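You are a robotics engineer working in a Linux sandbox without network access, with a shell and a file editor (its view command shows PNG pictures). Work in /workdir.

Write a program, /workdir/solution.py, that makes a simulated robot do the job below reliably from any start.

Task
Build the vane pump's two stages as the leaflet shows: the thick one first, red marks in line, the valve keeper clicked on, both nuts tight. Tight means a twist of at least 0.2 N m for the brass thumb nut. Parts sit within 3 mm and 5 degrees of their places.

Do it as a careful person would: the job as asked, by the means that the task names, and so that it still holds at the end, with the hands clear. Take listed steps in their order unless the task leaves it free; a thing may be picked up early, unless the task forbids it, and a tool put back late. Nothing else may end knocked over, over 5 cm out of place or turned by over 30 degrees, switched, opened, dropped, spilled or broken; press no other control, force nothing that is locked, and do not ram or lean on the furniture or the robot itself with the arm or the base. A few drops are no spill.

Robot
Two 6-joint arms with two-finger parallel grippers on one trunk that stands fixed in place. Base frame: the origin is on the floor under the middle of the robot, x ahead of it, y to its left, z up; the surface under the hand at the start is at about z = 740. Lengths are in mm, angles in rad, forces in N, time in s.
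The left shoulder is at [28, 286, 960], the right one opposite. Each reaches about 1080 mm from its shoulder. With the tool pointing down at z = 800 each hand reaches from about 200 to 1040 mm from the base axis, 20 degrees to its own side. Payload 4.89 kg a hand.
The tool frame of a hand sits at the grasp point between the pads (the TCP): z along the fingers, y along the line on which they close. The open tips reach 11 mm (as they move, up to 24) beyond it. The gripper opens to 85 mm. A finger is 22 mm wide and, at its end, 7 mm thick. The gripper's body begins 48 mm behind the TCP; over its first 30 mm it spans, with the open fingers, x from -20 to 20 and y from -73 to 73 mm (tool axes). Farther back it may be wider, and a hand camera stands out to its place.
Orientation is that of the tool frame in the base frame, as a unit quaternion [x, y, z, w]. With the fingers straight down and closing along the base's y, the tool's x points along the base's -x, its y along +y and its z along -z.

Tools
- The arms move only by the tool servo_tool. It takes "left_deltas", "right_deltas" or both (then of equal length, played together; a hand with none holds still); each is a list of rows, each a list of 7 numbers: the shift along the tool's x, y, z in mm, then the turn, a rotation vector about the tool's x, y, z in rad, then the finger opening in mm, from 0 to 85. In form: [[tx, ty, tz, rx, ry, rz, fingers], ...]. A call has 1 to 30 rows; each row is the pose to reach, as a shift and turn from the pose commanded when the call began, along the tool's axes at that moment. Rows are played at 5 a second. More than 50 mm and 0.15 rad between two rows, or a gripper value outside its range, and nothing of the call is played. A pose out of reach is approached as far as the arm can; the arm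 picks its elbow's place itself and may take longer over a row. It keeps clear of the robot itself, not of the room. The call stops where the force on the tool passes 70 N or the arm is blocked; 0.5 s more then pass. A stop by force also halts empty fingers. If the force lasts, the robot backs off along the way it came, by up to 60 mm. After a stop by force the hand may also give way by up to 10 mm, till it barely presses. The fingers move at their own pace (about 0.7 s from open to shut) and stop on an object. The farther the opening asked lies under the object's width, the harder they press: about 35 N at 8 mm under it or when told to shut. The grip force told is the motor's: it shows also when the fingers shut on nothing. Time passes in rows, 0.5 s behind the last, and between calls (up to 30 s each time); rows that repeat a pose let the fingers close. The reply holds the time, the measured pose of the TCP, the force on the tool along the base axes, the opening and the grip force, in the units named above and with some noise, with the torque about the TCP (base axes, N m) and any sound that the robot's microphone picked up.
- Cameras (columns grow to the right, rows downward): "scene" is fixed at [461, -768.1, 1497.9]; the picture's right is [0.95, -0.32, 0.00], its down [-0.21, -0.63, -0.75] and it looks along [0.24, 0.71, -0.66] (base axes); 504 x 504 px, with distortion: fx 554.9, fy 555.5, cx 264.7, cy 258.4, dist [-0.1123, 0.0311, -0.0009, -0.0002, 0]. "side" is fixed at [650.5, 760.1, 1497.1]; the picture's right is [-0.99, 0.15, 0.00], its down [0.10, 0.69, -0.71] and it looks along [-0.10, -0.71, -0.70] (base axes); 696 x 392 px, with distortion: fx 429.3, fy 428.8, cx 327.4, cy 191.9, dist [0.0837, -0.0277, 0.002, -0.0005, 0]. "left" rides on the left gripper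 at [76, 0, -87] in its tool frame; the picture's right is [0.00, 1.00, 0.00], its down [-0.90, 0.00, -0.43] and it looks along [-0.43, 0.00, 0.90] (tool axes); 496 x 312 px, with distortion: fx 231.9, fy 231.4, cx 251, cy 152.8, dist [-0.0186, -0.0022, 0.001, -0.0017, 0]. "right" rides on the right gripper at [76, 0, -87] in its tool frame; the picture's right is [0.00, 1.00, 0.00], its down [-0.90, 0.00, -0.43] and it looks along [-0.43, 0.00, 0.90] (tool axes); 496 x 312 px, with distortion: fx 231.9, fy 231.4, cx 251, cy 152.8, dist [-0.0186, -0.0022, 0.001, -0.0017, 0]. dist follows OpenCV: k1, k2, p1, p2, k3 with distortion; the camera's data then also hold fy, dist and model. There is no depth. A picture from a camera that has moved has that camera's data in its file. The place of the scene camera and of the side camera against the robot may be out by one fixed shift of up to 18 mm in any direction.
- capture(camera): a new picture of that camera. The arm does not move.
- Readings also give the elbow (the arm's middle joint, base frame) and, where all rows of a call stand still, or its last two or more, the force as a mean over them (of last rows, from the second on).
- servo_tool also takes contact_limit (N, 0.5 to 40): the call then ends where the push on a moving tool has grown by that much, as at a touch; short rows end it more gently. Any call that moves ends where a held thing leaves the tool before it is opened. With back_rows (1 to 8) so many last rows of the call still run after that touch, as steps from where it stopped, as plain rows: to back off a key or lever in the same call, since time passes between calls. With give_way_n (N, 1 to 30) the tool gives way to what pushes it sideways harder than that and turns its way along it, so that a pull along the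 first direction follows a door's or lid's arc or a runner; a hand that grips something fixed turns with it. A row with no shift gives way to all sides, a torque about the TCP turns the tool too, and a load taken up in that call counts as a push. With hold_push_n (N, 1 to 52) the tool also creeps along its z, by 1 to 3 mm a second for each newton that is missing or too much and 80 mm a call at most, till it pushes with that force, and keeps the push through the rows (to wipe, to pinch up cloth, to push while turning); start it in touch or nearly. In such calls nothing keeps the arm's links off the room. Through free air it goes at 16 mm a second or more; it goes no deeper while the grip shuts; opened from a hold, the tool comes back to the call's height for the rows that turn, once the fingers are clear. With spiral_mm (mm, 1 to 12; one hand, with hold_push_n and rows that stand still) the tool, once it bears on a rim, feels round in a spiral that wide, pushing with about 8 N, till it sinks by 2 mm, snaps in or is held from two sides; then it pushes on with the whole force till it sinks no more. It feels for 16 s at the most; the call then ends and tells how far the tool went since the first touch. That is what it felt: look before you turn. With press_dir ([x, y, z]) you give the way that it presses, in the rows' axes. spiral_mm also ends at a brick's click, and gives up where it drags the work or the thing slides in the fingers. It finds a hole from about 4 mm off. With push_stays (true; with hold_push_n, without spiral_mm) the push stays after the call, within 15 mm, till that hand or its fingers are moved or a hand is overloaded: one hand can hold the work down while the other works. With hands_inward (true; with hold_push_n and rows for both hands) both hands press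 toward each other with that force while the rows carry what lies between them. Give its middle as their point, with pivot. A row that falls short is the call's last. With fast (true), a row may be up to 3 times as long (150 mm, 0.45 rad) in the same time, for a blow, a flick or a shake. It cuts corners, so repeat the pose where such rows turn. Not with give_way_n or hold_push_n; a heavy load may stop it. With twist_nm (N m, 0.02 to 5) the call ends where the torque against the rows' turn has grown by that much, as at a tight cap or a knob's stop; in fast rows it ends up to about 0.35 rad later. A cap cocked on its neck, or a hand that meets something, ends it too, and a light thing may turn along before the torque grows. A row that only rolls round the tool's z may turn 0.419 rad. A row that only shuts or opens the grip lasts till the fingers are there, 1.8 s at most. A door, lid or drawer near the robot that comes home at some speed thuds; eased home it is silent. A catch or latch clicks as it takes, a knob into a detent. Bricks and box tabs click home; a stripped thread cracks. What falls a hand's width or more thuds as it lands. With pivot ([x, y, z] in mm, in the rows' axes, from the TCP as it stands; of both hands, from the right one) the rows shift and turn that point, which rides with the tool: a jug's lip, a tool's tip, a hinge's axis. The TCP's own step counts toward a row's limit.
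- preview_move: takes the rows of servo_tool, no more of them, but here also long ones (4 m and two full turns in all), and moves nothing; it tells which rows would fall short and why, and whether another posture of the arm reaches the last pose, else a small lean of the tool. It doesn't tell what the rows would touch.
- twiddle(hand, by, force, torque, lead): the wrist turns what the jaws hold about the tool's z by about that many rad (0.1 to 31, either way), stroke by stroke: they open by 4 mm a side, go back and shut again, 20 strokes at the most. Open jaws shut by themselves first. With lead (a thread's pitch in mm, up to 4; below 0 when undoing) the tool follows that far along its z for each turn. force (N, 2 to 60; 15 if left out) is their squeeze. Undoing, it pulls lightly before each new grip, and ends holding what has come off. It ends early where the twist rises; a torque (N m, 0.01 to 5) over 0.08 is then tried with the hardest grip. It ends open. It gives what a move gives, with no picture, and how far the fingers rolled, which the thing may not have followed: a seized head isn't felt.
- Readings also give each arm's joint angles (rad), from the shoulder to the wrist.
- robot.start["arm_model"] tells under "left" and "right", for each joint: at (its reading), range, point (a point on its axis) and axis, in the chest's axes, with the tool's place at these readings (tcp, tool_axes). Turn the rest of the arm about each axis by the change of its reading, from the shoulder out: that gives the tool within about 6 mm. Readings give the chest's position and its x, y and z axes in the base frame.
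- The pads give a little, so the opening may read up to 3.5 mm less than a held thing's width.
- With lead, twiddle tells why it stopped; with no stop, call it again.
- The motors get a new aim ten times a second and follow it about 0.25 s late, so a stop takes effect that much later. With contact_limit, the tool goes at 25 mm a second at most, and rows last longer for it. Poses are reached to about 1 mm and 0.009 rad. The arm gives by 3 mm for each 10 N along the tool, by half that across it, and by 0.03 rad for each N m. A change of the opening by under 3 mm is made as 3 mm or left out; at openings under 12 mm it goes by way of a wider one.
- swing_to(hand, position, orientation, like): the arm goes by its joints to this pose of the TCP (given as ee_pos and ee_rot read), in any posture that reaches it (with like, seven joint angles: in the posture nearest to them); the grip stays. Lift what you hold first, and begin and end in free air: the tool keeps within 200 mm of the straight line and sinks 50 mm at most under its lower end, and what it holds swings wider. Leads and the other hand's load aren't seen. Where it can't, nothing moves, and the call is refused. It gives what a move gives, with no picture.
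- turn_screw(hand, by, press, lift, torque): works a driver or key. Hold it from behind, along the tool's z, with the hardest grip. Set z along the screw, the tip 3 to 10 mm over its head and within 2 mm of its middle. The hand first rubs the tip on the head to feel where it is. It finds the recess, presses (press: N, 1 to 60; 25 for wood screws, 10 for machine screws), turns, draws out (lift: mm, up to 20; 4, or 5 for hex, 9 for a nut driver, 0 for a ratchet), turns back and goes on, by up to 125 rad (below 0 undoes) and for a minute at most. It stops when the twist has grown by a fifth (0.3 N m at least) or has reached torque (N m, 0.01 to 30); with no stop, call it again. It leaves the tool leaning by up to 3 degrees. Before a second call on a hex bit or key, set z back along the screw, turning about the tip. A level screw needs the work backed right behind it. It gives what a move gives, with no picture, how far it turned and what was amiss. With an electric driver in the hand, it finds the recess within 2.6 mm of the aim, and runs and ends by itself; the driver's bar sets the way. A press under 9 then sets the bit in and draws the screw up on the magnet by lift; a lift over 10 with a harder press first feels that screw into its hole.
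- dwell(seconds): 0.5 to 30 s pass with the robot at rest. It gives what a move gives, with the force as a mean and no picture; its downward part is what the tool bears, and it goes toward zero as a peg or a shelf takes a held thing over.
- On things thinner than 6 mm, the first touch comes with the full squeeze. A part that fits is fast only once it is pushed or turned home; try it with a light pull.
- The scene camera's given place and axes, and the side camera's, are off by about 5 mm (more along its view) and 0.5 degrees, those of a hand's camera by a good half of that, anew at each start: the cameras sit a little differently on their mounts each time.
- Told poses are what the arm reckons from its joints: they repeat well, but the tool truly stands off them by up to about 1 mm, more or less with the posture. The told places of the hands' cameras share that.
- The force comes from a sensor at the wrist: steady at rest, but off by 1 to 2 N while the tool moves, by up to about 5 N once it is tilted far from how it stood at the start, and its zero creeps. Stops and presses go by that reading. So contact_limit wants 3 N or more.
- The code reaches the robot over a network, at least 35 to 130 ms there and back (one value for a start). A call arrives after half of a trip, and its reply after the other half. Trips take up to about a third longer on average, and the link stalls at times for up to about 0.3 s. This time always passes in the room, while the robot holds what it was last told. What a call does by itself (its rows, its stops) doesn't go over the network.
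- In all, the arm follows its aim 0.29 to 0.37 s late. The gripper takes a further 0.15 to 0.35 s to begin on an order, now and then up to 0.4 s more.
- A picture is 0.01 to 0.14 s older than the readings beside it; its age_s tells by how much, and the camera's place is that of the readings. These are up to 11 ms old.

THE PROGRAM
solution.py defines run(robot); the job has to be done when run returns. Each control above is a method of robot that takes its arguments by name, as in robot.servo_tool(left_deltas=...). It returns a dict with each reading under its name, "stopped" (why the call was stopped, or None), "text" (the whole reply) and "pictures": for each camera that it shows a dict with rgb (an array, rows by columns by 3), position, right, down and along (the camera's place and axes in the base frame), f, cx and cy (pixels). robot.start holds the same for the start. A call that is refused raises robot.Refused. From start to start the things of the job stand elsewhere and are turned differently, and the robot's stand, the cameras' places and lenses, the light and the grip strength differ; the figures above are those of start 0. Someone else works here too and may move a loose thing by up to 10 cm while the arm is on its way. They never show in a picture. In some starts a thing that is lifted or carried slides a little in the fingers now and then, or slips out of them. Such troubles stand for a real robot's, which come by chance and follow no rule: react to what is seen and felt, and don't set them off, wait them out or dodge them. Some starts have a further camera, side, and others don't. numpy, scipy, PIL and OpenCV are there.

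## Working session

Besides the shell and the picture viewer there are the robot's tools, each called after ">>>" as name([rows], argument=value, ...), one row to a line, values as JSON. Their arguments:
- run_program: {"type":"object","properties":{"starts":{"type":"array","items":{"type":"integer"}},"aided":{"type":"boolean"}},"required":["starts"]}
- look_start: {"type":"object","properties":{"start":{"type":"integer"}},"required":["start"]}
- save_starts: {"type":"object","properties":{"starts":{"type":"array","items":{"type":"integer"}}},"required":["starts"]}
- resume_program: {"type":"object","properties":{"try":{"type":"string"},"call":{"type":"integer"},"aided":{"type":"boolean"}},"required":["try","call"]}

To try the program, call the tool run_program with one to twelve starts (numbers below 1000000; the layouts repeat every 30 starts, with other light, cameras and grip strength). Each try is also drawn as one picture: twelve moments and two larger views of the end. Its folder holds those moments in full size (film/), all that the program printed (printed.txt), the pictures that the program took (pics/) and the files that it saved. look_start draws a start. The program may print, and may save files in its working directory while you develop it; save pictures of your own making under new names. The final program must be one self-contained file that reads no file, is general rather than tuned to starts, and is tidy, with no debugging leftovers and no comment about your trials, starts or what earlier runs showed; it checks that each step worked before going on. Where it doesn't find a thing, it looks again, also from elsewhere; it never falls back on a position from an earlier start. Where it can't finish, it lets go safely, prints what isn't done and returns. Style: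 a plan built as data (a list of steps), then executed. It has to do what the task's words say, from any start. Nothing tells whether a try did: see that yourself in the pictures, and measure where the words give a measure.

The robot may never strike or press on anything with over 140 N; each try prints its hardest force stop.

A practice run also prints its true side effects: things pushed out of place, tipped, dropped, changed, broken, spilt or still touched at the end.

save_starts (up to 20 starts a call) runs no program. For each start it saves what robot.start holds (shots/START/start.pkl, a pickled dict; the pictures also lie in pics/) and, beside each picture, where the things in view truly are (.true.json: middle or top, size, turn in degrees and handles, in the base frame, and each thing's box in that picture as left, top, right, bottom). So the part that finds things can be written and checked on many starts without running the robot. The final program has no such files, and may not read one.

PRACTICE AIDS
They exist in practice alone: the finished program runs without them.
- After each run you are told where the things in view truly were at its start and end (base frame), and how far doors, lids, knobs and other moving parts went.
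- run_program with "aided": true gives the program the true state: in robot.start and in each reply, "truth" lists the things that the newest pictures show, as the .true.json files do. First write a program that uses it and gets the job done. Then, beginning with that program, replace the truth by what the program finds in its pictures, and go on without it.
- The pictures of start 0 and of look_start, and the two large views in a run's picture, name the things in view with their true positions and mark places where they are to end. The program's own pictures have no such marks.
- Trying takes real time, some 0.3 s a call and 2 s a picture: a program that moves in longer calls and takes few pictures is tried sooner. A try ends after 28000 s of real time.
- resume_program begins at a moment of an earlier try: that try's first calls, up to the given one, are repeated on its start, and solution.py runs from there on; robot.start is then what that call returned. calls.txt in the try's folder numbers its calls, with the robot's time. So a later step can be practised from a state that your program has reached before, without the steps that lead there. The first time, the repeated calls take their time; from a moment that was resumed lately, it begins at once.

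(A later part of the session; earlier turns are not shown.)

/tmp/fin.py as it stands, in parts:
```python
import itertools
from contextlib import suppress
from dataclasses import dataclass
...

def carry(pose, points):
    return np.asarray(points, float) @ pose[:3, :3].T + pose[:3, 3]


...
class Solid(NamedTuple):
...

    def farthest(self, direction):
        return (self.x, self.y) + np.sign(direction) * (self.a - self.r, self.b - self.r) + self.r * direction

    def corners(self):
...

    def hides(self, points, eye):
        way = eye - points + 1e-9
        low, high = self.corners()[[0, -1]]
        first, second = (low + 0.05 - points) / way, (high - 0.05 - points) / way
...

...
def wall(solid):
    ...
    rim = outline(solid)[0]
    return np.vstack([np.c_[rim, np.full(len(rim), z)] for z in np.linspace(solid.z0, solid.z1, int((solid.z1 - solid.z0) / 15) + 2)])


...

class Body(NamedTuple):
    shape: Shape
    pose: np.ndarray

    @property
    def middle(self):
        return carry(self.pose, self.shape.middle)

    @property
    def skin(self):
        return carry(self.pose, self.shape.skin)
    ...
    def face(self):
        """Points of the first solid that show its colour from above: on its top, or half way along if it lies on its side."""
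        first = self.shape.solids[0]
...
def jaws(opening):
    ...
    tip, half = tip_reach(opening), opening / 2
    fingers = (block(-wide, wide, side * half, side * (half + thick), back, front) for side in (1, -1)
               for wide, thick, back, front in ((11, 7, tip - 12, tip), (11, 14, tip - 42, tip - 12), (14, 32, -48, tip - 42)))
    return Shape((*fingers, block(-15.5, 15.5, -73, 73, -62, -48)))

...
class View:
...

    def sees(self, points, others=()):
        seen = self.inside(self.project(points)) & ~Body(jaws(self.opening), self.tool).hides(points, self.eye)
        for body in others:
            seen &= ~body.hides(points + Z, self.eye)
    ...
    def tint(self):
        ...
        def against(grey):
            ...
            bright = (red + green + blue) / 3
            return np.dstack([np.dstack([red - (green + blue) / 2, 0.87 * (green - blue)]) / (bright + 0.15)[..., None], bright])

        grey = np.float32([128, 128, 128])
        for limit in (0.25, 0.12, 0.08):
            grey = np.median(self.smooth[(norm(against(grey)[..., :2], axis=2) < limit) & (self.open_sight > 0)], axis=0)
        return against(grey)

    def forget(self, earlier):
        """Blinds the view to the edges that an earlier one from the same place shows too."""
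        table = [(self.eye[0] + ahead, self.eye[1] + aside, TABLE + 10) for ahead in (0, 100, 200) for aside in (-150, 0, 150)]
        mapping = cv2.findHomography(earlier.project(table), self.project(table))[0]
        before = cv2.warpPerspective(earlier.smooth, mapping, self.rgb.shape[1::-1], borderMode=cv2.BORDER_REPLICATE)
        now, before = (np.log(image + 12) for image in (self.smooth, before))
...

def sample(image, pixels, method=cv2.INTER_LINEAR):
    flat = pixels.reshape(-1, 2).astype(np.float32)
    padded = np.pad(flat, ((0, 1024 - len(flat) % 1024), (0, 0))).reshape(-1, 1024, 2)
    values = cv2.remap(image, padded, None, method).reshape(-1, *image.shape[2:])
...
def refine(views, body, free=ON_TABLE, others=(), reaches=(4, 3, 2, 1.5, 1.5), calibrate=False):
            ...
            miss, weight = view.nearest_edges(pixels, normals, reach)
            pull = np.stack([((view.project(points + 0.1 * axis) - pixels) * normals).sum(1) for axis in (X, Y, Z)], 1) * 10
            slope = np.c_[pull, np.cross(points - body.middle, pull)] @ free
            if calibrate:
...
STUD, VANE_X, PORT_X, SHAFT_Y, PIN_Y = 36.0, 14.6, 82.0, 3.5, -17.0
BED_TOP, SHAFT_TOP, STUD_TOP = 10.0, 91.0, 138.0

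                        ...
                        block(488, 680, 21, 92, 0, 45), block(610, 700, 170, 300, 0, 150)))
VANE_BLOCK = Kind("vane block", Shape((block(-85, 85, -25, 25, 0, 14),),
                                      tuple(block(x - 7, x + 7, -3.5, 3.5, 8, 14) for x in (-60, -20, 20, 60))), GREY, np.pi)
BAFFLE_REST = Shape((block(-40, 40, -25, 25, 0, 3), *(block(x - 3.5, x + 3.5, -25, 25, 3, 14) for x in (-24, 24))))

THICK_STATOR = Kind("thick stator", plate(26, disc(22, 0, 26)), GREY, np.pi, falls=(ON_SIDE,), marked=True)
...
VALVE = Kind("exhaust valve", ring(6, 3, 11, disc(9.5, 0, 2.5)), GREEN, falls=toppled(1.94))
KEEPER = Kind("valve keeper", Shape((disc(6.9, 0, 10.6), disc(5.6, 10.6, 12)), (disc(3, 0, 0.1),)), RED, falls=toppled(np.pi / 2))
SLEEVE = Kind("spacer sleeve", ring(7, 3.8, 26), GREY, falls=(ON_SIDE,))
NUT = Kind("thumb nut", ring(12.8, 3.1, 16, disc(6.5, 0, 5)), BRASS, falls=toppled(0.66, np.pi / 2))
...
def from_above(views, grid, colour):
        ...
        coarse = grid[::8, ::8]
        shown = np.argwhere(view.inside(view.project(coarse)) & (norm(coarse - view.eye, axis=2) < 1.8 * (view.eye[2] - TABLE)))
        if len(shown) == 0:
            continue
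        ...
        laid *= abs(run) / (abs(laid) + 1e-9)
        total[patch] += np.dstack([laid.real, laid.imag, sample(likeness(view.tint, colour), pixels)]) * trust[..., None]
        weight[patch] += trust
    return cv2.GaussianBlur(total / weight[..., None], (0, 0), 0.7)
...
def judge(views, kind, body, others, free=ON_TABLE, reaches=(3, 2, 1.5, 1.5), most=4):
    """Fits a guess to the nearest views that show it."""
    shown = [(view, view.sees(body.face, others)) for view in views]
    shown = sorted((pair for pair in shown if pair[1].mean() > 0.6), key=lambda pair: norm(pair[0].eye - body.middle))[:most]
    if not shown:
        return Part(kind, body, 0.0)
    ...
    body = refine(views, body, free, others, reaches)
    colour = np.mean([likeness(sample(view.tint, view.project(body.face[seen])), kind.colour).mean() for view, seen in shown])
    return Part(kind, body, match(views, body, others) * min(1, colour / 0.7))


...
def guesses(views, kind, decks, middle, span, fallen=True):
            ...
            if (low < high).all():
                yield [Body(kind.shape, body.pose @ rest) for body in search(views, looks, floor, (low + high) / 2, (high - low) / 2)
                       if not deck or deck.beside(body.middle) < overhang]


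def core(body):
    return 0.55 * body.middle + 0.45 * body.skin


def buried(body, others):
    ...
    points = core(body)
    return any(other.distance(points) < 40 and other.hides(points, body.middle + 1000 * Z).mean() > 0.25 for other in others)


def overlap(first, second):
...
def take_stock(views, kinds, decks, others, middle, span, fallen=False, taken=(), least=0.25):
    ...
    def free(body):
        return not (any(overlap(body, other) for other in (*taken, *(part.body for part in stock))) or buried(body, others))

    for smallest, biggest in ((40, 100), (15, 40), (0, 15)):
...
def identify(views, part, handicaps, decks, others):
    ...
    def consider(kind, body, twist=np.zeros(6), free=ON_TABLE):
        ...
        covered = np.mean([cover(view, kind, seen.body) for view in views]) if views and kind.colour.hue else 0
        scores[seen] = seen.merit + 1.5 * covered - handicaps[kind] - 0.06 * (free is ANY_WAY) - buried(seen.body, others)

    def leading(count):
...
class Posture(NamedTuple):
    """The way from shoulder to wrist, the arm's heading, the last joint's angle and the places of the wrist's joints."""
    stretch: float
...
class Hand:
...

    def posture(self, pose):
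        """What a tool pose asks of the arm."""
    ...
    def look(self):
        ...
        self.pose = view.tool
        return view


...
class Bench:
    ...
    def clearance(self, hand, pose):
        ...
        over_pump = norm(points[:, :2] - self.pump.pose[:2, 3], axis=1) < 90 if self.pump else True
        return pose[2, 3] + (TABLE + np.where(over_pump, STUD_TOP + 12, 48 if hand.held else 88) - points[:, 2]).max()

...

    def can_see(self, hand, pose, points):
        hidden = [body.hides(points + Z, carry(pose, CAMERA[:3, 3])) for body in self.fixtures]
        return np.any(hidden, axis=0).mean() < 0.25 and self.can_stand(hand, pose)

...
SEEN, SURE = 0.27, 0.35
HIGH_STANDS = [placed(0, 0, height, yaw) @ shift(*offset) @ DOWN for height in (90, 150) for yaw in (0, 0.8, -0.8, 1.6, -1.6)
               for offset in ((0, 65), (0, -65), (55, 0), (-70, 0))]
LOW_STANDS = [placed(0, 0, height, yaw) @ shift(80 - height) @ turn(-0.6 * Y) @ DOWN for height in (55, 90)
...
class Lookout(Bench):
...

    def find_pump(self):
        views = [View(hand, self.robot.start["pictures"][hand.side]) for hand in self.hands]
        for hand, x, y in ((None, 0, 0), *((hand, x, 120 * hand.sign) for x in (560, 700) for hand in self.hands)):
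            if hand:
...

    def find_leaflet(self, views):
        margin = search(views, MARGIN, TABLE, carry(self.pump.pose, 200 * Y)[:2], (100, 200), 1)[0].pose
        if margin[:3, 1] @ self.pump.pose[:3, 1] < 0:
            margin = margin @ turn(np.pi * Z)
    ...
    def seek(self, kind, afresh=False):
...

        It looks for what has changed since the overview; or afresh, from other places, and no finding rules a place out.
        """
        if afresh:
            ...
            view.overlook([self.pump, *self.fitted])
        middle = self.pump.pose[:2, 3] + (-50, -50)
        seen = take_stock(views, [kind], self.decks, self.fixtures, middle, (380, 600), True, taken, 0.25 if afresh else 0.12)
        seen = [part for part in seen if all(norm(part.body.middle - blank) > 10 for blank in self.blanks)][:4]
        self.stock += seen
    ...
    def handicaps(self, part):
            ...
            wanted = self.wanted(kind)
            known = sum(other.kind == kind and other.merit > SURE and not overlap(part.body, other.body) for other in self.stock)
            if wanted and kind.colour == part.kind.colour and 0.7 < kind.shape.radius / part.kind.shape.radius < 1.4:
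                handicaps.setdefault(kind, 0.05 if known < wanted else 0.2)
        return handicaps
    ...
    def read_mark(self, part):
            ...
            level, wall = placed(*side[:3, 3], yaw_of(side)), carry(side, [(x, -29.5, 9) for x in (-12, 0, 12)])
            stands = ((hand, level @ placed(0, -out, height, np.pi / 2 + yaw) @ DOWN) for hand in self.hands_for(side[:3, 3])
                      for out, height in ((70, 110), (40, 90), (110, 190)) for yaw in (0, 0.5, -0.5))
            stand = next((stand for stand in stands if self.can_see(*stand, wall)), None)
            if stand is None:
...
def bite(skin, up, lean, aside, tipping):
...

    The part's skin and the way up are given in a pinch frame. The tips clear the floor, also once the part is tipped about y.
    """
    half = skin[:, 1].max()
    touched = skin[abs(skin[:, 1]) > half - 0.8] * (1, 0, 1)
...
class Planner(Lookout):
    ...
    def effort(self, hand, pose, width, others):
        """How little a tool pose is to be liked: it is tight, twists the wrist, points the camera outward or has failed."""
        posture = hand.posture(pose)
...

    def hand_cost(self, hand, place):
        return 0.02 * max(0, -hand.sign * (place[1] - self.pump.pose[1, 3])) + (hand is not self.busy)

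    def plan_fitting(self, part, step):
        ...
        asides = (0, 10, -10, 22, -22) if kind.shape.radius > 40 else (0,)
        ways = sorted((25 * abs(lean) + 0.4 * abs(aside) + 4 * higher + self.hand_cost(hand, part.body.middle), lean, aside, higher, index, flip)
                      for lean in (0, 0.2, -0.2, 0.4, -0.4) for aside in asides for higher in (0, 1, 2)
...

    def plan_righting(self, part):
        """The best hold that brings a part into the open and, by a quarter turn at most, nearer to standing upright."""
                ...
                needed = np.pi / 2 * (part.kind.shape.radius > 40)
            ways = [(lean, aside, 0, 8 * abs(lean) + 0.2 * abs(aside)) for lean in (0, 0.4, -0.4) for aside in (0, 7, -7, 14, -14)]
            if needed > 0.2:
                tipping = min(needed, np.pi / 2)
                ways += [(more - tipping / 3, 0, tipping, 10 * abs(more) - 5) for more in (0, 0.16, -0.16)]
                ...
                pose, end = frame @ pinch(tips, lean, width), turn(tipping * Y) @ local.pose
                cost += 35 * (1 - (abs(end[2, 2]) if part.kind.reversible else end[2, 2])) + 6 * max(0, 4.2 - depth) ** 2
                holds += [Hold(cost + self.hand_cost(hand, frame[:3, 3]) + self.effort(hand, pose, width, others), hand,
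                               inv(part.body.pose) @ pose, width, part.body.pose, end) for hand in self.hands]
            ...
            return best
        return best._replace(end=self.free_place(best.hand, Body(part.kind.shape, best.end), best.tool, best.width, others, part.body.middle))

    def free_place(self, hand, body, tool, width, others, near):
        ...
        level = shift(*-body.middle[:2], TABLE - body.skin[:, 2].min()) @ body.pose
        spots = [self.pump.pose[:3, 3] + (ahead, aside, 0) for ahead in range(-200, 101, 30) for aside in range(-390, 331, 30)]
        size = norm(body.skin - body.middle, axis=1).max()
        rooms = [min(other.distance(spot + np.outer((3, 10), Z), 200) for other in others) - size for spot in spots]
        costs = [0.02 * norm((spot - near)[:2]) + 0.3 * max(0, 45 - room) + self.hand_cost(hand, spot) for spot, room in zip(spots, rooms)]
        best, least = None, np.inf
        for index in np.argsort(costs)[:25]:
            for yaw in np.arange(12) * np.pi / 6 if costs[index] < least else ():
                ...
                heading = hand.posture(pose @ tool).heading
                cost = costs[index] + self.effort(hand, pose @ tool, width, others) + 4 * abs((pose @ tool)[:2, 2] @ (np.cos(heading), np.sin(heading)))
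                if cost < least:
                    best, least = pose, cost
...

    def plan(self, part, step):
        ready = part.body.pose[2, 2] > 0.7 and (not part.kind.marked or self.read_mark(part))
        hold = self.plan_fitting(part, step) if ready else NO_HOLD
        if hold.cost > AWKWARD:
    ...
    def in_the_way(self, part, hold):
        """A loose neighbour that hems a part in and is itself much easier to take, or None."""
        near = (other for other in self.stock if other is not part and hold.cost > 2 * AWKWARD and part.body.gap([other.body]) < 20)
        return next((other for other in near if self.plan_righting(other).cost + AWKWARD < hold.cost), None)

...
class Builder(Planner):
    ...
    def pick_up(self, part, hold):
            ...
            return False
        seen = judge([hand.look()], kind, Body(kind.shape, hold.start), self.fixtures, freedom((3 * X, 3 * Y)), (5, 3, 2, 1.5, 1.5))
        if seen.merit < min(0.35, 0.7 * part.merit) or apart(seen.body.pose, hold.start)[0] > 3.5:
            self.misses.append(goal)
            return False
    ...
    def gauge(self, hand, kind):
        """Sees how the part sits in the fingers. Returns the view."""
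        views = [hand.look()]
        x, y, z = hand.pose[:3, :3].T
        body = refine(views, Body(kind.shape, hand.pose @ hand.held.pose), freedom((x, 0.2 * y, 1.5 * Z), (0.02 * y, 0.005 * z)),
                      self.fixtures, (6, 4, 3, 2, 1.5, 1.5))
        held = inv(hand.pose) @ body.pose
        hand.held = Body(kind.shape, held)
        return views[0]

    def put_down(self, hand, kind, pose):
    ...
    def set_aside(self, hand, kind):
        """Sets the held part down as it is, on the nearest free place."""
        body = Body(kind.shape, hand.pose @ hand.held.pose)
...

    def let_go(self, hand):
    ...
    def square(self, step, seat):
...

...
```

```bash
cd /workdir; cp -r src old/src_047; cat > tidy1.py <<'E'
def sub(f,a,b):
    f='src/'+f; s=open(f).read(); assert s.count(a)==1,(f,a,s.count(a)); open(f,'w').write(s.replace(a,b))
G,V,P,R,H,L,J='10_geom.py 20_view.py 30_parts.py 35_search.py 40_hand.py 50_plan.py 60_job.py'.split()
sub(G,'import itertools\n','''"""Builds the two-stage vane pump.

PLAN lists the parts in the leaflet's order, each with its seat and what finishes it. The hand cameras are
calibrated on the pump's base, and every part is found by matching a model of its edges to their pictures. For each
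step the part is seen from close by, gripped, measured in the fingers, lowered by touch and checked on its seat.
A part that was moved, has fallen over or has slipped is searched for, set upright and taken anew.

Lengths are in mm, angles in rad, forces in N and torques in N m.
"""
import itertools
''')
sub(G,'''    return np.vstack([np.c_[rim, np.full(len(rim), z)] for z in np.linspace(solid.z0, solid.z1, int((solid.z1 - solid.z0) / 15) + 2)])
''','''    heights = np.linspace(solid.z0, solid.z1, int((solid.z1 - solid.z0) / 15) + 2)
    return np.vstack([np.c_[rim, np.full(len(rim), z)] for z in heights])
''')
sub(G,'"""Points of the first solid that show its colour from above: on its top, or half way along if it lies on its side."""',
 '"""Points of the first solid that show its colour from above: on its top, or half way along if it lies."""')
sub(G,'''    fingers = (block(-wide, wide, side * half, side * (half + thick), back, front) for side in (1, -1)
               for wide, thick, back, front in ((11, 7, tip - 12, tip), (11, 14, tip - 42, tip - 12), (14, 32, -48, tip - 42)))
''','''    pieces = (11, 7, tip - 12, tip), (11, 14, tip - 42, tip - 12), (14, 32, -48, tip - 42)
    fingers = (block(-wide, wide, side * half, side * (half + thick), back, front)
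               for side in (1, -1) for wide, thick, back, front in pieces)
''')
sub(G,'''class Body(NamedTuple):
''','''class Body(NamedTuple):
    """A shape at a pose."""
''')
sub(G,'''    def farthest(self, direction):
''','''    def farthest(self, direction):
        """The outline's outermost point in a direction."""
''')
sub(G,'''    def hides(self, points, eye):
        way = eye''','''    def hides(self, points, eye):
        """Which of the points the solid hides from an eye."""
        way = eye''')
sub(G,'''def carry(pose, points):
''','''def carry(pose, points):
    """Points given in a pose's frame, in the base frame."""
''')
sub(V,'''            return np.dstack([np.dstack([red - (green + blue) / 2, 0.87 * (green - blue)]) / (bright + 0.15)[..., None], bright])
''','''            hue = np.dstack([red - (green + blue) / 2, 0.87 * (green - blue)])
            return np.dstack([hue / (bright + 0.15)[..., None], bright])
''')
sub(V,'''            grey = np.median(self.smooth[(norm(against(grey)[..., :2], axis=2) < limit) & (self.open_sight > 0)], axis=0)
''','''            plain = (norm(against(grey)[..., :2], axis=2) < limit) & (self.open_sight > 0)
            grey = np.median(self.smooth[plain], axis=0)
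''')
sub(V,'''        table = [(self.eye[0] + ahead, self.eye[1] + aside, TABLE + 10) for ahead in (0, 100, 200) for aside in (-150, 0, 150)]
''','''        table = [(self.eye[0] + ahead, self.eye[1] + aside, TABLE + 10)
                 for ahead in (0, 100, 200) for aside in (-150, 0, 150)]
''')
sub(V,'''            pull = np.stack([((view.project(points + 0.1 * axis) - pixels) * normals).sum(1) for axis in (X, Y, Z)], 1) * 10
''','''            pull = 10 * np.stack([((view.project(points + 0.1 * axis) - pixels) * normals).sum(1)
                                  for axis in (X, Y, Z)], 1)
''')
sub(V,'''def sample(image, pixels, method=cv2.INTER_LINEAR):
''','''def sample(image, pixels, method=cv2.INTER_LINEAR):
    """An image's values at an array of places."""
''')
sub(V,'''    def sees(self, points, others=()):
''','''    def sees(self, points, others=()):
        """Which of the points are in the picture and hidden neither by the fingers nor by other bodies."""
''')
sub(P,'''VANE_BLOCK = Kind("vane block", Shape((block(-85, 85, -25, 25, 0, 14),),
                                      tuple(block(x - 7, x + 7, -3.5, 3.5, 8, 14) for x in (-60, -20, 20, 60))), GREY, np.pi)
''','''VANE_BLOCK = Kind("vane block", Shape(
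    (block(-85, 85, -25, 25, 0, 14),),
    tuple(block(x - 7, x + 7, -3.5, 3.5, 8, 14) for x in (-60, -20, 20, 60))), GREY, np.pi)
''')
sub(P,'''(disc(3, 0, 0.1),)), RED, falls=toppled(np.pi / 2))''','''(disc(3, 0, 0.1),)), RED,
              falls=toppled(np.pi / 2))''')
sub(R,'''        shown = np.argwhere(view.inside(view.project(coarse)) & (norm(coarse - view.eye, axis=2) < 1.8 * (view.eye[2] - TABLE)))
''','''        steep = norm(coarse - view.eye, axis=2) < 1.8 * (view.eye[2] - TABLE)
        shown = np.argwhere(view.inside(view.project(coarse)) & steep)
''')
sub(R,'''        total[patch] += np.dstack([laid.real, laid.imag, sample(likeness(view.tint, colour), pixels)]) * trust[..., None]
''','''        coloured = sample(likeness(view.tint, colour), pixels)
        total[patch] += np.dstack([laid.real, laid.imag, coloured]) * trust[..., None]
''')
sub(R,'''    shown = [(view, view.sees(body.face, others)) for view in views]
    shown = sorted((pair for pair in shown if pair[1].mean() > 0.6), key=lambda pair: norm(pair[0].eye - body.middle))[:most]
''','''    nearest = sorted(views, key=lambda view: norm(view.eye - body.middle))
    shown = [(view, seen) for view in nearest if (seen := view.sees(body.face, others)).mean() > 0.6][:most]
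''')
sub(R,'''    colour = np.mean([likeness(sample(view.tint, view.project(body.face[seen])), kind.colour).mean() for view, seen in shown])
''','''    colour = np.mean([likeness(sample(view.tint, view.project(body.face[seen])), kind.colour).mean()
                      for view, seen in shown])
''')
sub(R,'''                yield [Body(kind.shape, body.pose @ rest) for body in search(views, looks, floor, (low + high) / 2, (high - low) / 2)
                       if not deck''','''                found = search(views, looks, floor, (low + high) / 2, (high - low) / 2)
                yield [Body(kind.shape, body.pose @ rest) for body in found
                       if not deck''')
sub(R,'''    return any(other.distance(points) < 40 and other.hides(points, body.middle + 1000 * Z).mean() > 0.25 for other in others)
''','''    return any(other.distance(points) < 40 and other.hides(points, body.middle + 1000 * Z).mean() > 0.25
               for other in others)
''')
sub(R,'''        return not (any(overlap(body, other) for other in (*taken, *(part.body for part in stock))) or buried(body, others))
''','''        claimed = *taken, *(part.body for part in stock)
        return not (any(overlap(body, other) for other in claimed) or buried(body, others))
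''')
sub(R,'''        scores[seen] = seen.merit + 1.5 * covered - handicaps[kind] - 0.06 * (free is ANY_WAY) - buried(seen.body, others)
''','''        doubt = handicaps[kind] + 0.06 * (free is ANY_WAY) + buried(seen.body, others)
        scores[seen] = seen.merit + 1.5 * covered - doubt
''')
sub(R,'''def core(body):
''','''def core(body):
    """Points well inside a body."""
''')
sub(H,'''"""The way from shoulder to wrist, the arm's heading, the last joint's angle and the places of the wrist's joints."""''',
 '''"""The way from shoulder to wrist, the arm's heading, the last joint's angle and where the wrist's joints are."""''')
sub(J,'''HIGH_STANDS = [placed(0, 0, height, yaw) @ shift(*offset) @ DOWN for height in (90, 150) for yaw in (0, 0.8, -0.8, 1.6, -1.6)
               for offset in ((0, 65), (0, -65), (55, 0), (-70, 0))]''','''HIGH_STANDS = [placed(0, 0, height, yaw) @ shift(*offset) @ DOWN for height in (90, 150)
               for yaw in (0, 0.8, -0.8, 1.6, -1.6) for offset in ((0, 65), (0, -65), (55, 0), (-70, 0))]''')
sub(J,'''        It looks for what has changed since the overview; or afresh, from other places, and no finding rules a place out.
''','''        It looks for what has changed since the overview; or afresh: from other places, with no place ruled out.
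''')
sub(J,'''        middle = self.pump.pose[:2, 3] + (-50, -50)
        seen = take_stock(views, [kind], self.decks, self.fixtures, middle, (380, 600), True, taken, 0.25 if afresh else 0.12)
''','''        middle, span, least = self.pump.pose[:2, 3] + (-50, -50), (380, 600), 0.25 if afresh else 0.12
        seen = take_stock(views, [kind], self.decks, self.fixtures, middle, span, True, taken, least)
''')
sub(J,'''            known = sum(other.kind == kind and other.merit > SURE and not overlap(part.body, other.body) for other in self.stock)
''','''            known = sum(other.kind == kind and other.merit > SURE and not overlap(part.body, other.body)
                        for other in self.stock)
''')
sub(J,'''            stands = ((hand, level @ placed(0, -out, height, np.pi / 2 + yaw) @ DOWN) for hand in self.hands_for(side[:3, 3])
''','''            stands = ((hand, level @ placed(0, -out, height, np.pi / 2 + yaw) @ DOWN)
                      for hand in self.hands_for(side[:3, 3])
''')
sub(J,'''    The part's skin and the way up are given in a pinch frame. The tips clear the floor, also once the part is tipped about y.
''','''    The part's skin and the way up are given in a pinch frame. The tips clear the floor, also once the part is
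    tipped about y.
''')
sub(J,'''"""How little a tool pose is to be liked: it is tight, twists the wrist, points the camera outward or has failed."""''',
 '''"""What speaks against a tool pose: it is tight, twists the wrist, turns the camera outward or has failed."""''')
s=open('src/'+J).read(); i=s.index('        ways = sorted((25 * abs(lean)'); j=s.index('    def plan_righting')
s=s[:i]+'''        flips, solid = (0, np.pi) if kind.period else (0,), kind.shape.solids[0]
        ways = sorted((25 * abs(lean) + 0.4 * abs(aside) + 4 * higher + self.hand_cost(hand, part.body.middle),
                       lean, aside, higher, index, flip)
                      for lean in (0, 0.2, -0.2, 0.4, -0.4) for aside in asides for higher in (0, 1, 2)
                      for index, hand in enumerate(self.hands) for flip in flips)
        best = NO_HOLD
        for cost, lean, aside, higher, index, flip in ways:
            if cost >= min(best.cost, 25):
                break
            hand, slope = self.hands[index], abs(np.sin(lean))
            if grip.tips + higher + max(0, 11 - solid.a) * slope > solid.z1 - 2:
                continue
            tool = (shift(grip.aside + aside, 0, grip.tips + higher + 11 * slope) @ turn((grip.lean + lean) * Y)
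                    @ turn(flip * Z) @ pinch((0, 0, 0), 0, grip.width))
            taking = [self.effort(hand, pose @ tool, grip.width, others) for pose in starts]
            if cost + min(taking) >= best.cost:
                continue
            leaving = [self.effort(hand, raised(pose, step.drop + step.short) @ tool, grip.width, self.fixtures)
                       if hand.reaches(at_height(pose, TABLE + OVER_STUDS) @ tool) else np.inf for pose in seats]
            start, end = starts[np.argmin(taking)], seats[np.argmin(leaving)]
            hold = Hold(cost + min(taking) + min(leaving), hand, tool, grip.width, start, end, to_seat=True)
            best = min(best, hold, key=lambda hold: hold.cost)
        return best

'''+s[j:]
s=s.replace('STUD_TOP + 12','OVER_STUDS')
open('src/'+J,'w').write(s)
sub(P,'BED_TOP, SHAFT_TOP, STUD_TOP = 10.0, 91.0, 138.0','BED_TOP, SHAFT_TOP, STUD_TOP, OVER_STUDS = 10.0, 91.0, 138.0, 150.0')
sub(J,'''            ways = [(lean, aside, 0, 8 * abs(lean) + 0.2 * abs(aside)) for lean in (0, 0.4, -0.4) for aside in (0, 7, -7, 14, -14)]
''','''            ways = [(lean, aside, 0, 8 * abs(lean) + 0.2 * abs(aside))
                    for lean in (0, 0.4, -0.4) for aside in (0, 7, -7, 14, -14)]
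''')
sub(J,'''                cost += 35 * (1 - (abs(end[2, 2]) if part.kind.reversible else end[2, 2])) + 6 * max(0, 4.2 - depth) ** 2
''','''                upright = abs(end[2, 2]) if part.kind.reversible else end[2, 2]
                cost += 35 * (1 - upright) + 6 * max(0, 4.2 - depth) ** 2
''')
sub(J,'''        return best._replace(end=self.free_place(best.hand, Body(part.kind.shape, best.end), best.tool, best.width, others, part.body.middle))
''','''        turned = Body(part.kind.shape, best.end)
        return best._replace(end=self.free_place(best.hand, turned, best.tool, best.width, others, part.body.middle))
''')
sub(J,'''        spots = [self.pump.pose[:3, 3] + (ahead, aside, 0) for ahead in range(-200, 101, 30) for aside in range(-390, 331, 30)]
''','''        spots = [self.pump.pose[:3, 3] + (ahead, aside, 0)
                 for ahead in range(-200, 101, 30) for aside in range(-390, 331, 30)]
''')
sub(J,'''        costs = [0.02 * norm((spot - near)[:2]) + 0.3 * max(0, 45 - room) + self.hand_cost(hand, spot) for spot, room in zip(spots, rooms)]
''','''        costs = [0.02 * norm((spot - near)[:2]) + 0.3 * max(0, 45 - room) + self.hand_cost(hand, spot)
                 for spot, room in zip(spots, rooms)]
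''')
sub(J,'''                cost = costs[index] + self.effort(hand, pose @ tool, width, others) + 4 * abs((pose @ tool)[:2, 2] @ (np.cos(heading), np.sin(heading)))
''','''                outward = abs((pose @ tool)[:2, 2] @ (np.cos(heading), np.sin(heading)))
                cost = costs[index] + self.effort(hand, pose @ tool, width, others) + 4 * outward
''')
sub(J,'''        near = (other for other in self.stock if other is not part and hold.cost > 2 * AWKWARD and part.body.gap([other.body]) < 20)
''','''        if hold.cost <= 2 * AWKWARD:
            return None
        near = (other for other in self.stock if other is not part and part.body.gap([other.body]) < 20)
''')
sub(J,'''        seen = judge([hand.look()], kind, Body(kind.shape, hold.start), self.fixtures, freedom((3 * X, 3 * Y)), (5, 3, 2, 1.5, 1.5))
''','''        seen = judge([hand.look()], kind, Body(kind.shape, hold.start), self.fixtures,
                     freedom((3 * X, 3 * Y)), (5, 3, 2, 1.5, 1.5))
''')
sub(J,'''        views = [hand.look()]
        x, y, z = hand.pose[:3, :3].T
        body = refine(views, Body(kind.shape, hand.pose @ hand.held.pose), freedom((x, 0.2 * y, 1.5 * Z), (0.02 * y, 0.005 * z)),
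                      self.fixtures, (6, 4, 3, 2, 1.5, 1.5))
''','''        view = hand.look()
        x, y, z = hand.pose[:3, :3].T
        play = freedom((x, 0.2 * y, 1.5 * Z), (0.02 * y, 0.005 * z))
        body = refine([view], hand.load, play, self.fixtures, (6, 4, 3, 2, 1.5, 1.5))
''')
sub(J,'round(match(views, body, self.fixtures), 2)','round(match([view], body, self.fixtures), 2)')
sub(J,'        return views[0]\n','        return view\n')
sub(H,'''    def posture(self, pose):''','''    @property
    def load(self):
        """The held part in the base frame."""
        return Body(self.held.shape, self.pose @ self.held.pose)

    def posture(self, pose):''')
sub(J,'''        body = Body(kind.shape, hand.pose @ hand.held.pose)
        self.put_down(hand, kind, self.free_place(hand, body, inv(hand.held.pose), hand.opening, self.obstacles(), hand.place))
''','''        pose = self.free_place(hand, hand.load, inv(hand.held.pose), hand.opening, self.obstacles(), hand.place)
        self.put_down(hand, kind, pose)
''')
sub(J,'[Body(step.kind.shape, hand.pose @ hand.held.pose)]','[hand.load]')
sub(J,'''"""The topmost rotor has play on its shaft: this takes a pose from where it belongs to where the view shows it."""''',
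 '''"""The move that takes the topmost rotor, which has play on its shaft, from its seat to where it is seen."""''')
sub(J,'''            seen = max((judge(views, kind, Body(kind.shape, raised(seat, height)), self.fixtures, freedom((X, Y, 2 * Z)), most=5)
                        for height in (0, 4, 8, 12)), key=lambda seen: seen.merit)
''','''            bodies = (Body(kind.shape, raised(seat, height)) for height in (0, 4, 8, 12))
            seen = max((judge(views, kind, body, self.fixtures, freedom((X, Y, 2 * Z)), most=5) for body in bodies),
                       key=lambda seen: seen.merit)
''')
sub(J,'''            skews = [yaw_of(self.rotor_offset(view))] + [slant(view, vane) for vane in (self.fitted[-1], Body(step.kind.shape, seat))]
''','''            skews = [yaw_of(self.rotor_offset(view)), *(slant(view, vane) for vane in vanes)]
''')
sub(J,'''        for limit in np.radians(''','''        vanes = self.fitted[-1], Body(step.kind.shape, seat)
        for limit in np.radians(''')
sub(J,'''        hand, goal = self.poise([seat @ spin @ pinch(step.kind.shape.height * Z, 0, 0) for spin in step.kind.alike], 0, 0)
''','''        tool = pinch(step.kind.shape.height * Z, 0, 0)
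        hand, goal = self.poise([seat @ spin @ tool for spin in step.kind.alike], 0, 0)
''')
sub(J,'''    def find_pump(self):
''','''    def find_pump(self):
        """Finds the pump's base in the first pictures, or else from other places."""
''')
sub(J,'''    def find_leaflet(self, views):
''','''    def find_leaflet(self, views):
        """Finds the leaflet, which stands behind the pump and has to be kept clear of."""
''')
sub(J,'''    def hand_cost(self, hand, place):
''','''    def hand_cost(self, hand, place):
        """What speaks against a hand: the place lies on the other side of the pump, or the other hand is at work."""
''')
sub(J,'''    def plan(self, part, step):
''','''    def plan(self, part, step):
        """The next move of a part: to its seat if that is easy, or else into the open and upright."""
''')
sub(J,'''    def can_see(self, hand, pose, points):
''','''    def can_see(self, hand, pose, points):
        """Whether the hand can stand at a pose and has most of the points in sight from there."""
''')
sub(J,'''def run(robot):
''','''def run(robot):
    """Does the job, or as much of it as can be done, and leaves the hands clear."""
''')
E
python3 tidy1.py && for f in src/[1-6]*.py; do awk -v f=$f 'length($0)>120 && $0 !~ /^ *(log|self\.robot\.note)\(/ {print f":"FNR": "$0}' $f; done
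cat > replay.py <<'E'
"""replay.py RUN file : feeds the recorded replies to a program and reports the first command that differs"""
import sys, runpy, numpy as np, os
from dev import load
R=[x for x in load(sys.argv[1]) if x[0]!='note']; src=os.path.abspath(sys.argv[2])
class Differs(BaseException): pass
class Robot:
    start=R[0][2]; k=0
    class Refused(Exception): pass
    def __getattr__(s,name):
        def call(**kw):
            Robot.k+=1; n,k0,r=R[Robot.k]
            same=n==name and kw.keys()==k0.keys() and all((kw[a]==k0[a]) if isinstance(k0[a],str) else np.shape(kw[a])==np.shape(k0[a]) and np.allclose(kw[a],k0[a],atol=0.02) for a in kw)
            if not same: print('DIFFERS at',Robot.k,name,n,str(kw)[:200],str(k0)[:200]); raise Differs
            return r
        return call
os.makedirs('/tmp/rp',exist_ok=True); os.chdir('/tmp/rp')
try: runpy.run_path(src)['run'](Robot())
except Differs: pass
print('replayed',Robot.k,'of',len(R)-1)
E
sh final.sh /tmp/fin.py; (python3 replay.py 044_start43 /tmp/fin.py &  python3 replay.py 044_start49 /tmp/fin.py; wait)
```

```text
The pump is built.
replayed 599 of 599
The pump is built.
replayed 816 of 816
```

```bash
cd /workdir && ls && cat mk.sh final.sh sm.sh && wc -l src/*
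```

```text
cal.py
calib.pkl
dev.py
f.py
film.py
final.sh
fl.sh
hist.py
lib.py
log.txt
m1.py
m2.py
m3.py
m4.py
mk.sh
mkd.sh
mkset.py
mksq.sh
mot.py
o1.txt
o2.txt
old
pics
replay.py
rt.py
runs
scene3.pkl
sets
shots
sm.sh
solution.py
sq.sh
src
st.py
start0
t1.py
t10.py
t11.py
t12.py
t13.py
t14.py
t15.py
t16.py
t17.py
t18.py
t19.py
t2.py
t20.py
t21.py
t22.py
t23.py
t24.py
t25.py
t26.py
t27.py
t28.py
t29.py
t3.py
t30.py
t31.py
t32.py
t33.py
t34.py
t35.py
t36.py
t37.py
t38.py
t39.py
t4.py
t40.py
t41.py
t42.py
t43.py
t44.py
t45.py
t46.py
t47.py
t48.py
t49.py
t5.py
t50.py
t51.py
t52.py
t53.py
t54.py
t55.py
t56.py
t57.py
t58.py
t59.py
t6.py
t7.py
t8.py
t9.py
tidy1.py
v
cat src/10_geom.py src/20_view.py src/30_parts.py src/35_search.py src/40_hand.py src/50_plan.py src/60_job.py src/dev_rec.py > solution.py
# the program without its logging
cat src/10_geom.py src/20_view.py src/30_parts.py src/35_search.py src/40_hand.py src/50_plan.py src/60_job.py | grep -v -E '^\s*(log|self\.robot\.note)\(' > ${1:-solution.py}
# summary of a run's logs: only what is out of the ordinary
for d in runs/$1_start*; do echo "#### $d: $(tail -1 $d/printed.txt | cut -c1-110)"; awk '/^=====/{h=$0; p=0; next} /SLIPPED|DROP|seek|NO HOLD|IN THE WAY|descent stopped|\[.to.,/ { if(!p) print h; p=1 } p && !/^(descent \[|gauge|grip|lower|spiral|twiddle|press|mark|  !)/' $d/log.txt | cut -c1-${2:-190} | head -${3:-40}; done
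   328 src/10_geom.py
   200 src/20_view.py
   106 src/30_parts.py
   230 src/35_search.py
   115 src/40_hand.py
    56 src/50_plan.py
   747 src/60_job.py
    74 src/dev_drill.py
    97 src/dev_rec.py
     4 src/x_cal.py
    18 src/x_drop.py
    49 src/x_drop2.py
    48 src/x_drop3.py
    47 src/x_drop4.py
    51 src/x_drop5.py
    15 src/x_edge.py
   122 src/x_exp1.py
    28 src/x_rock.py
    24 src/x_run.py
    35 src/x_sq.py
    38 src/x_sq2.py
    27 src/x_sq3.py
    33 src/x_sq4.py
  2492 total
```

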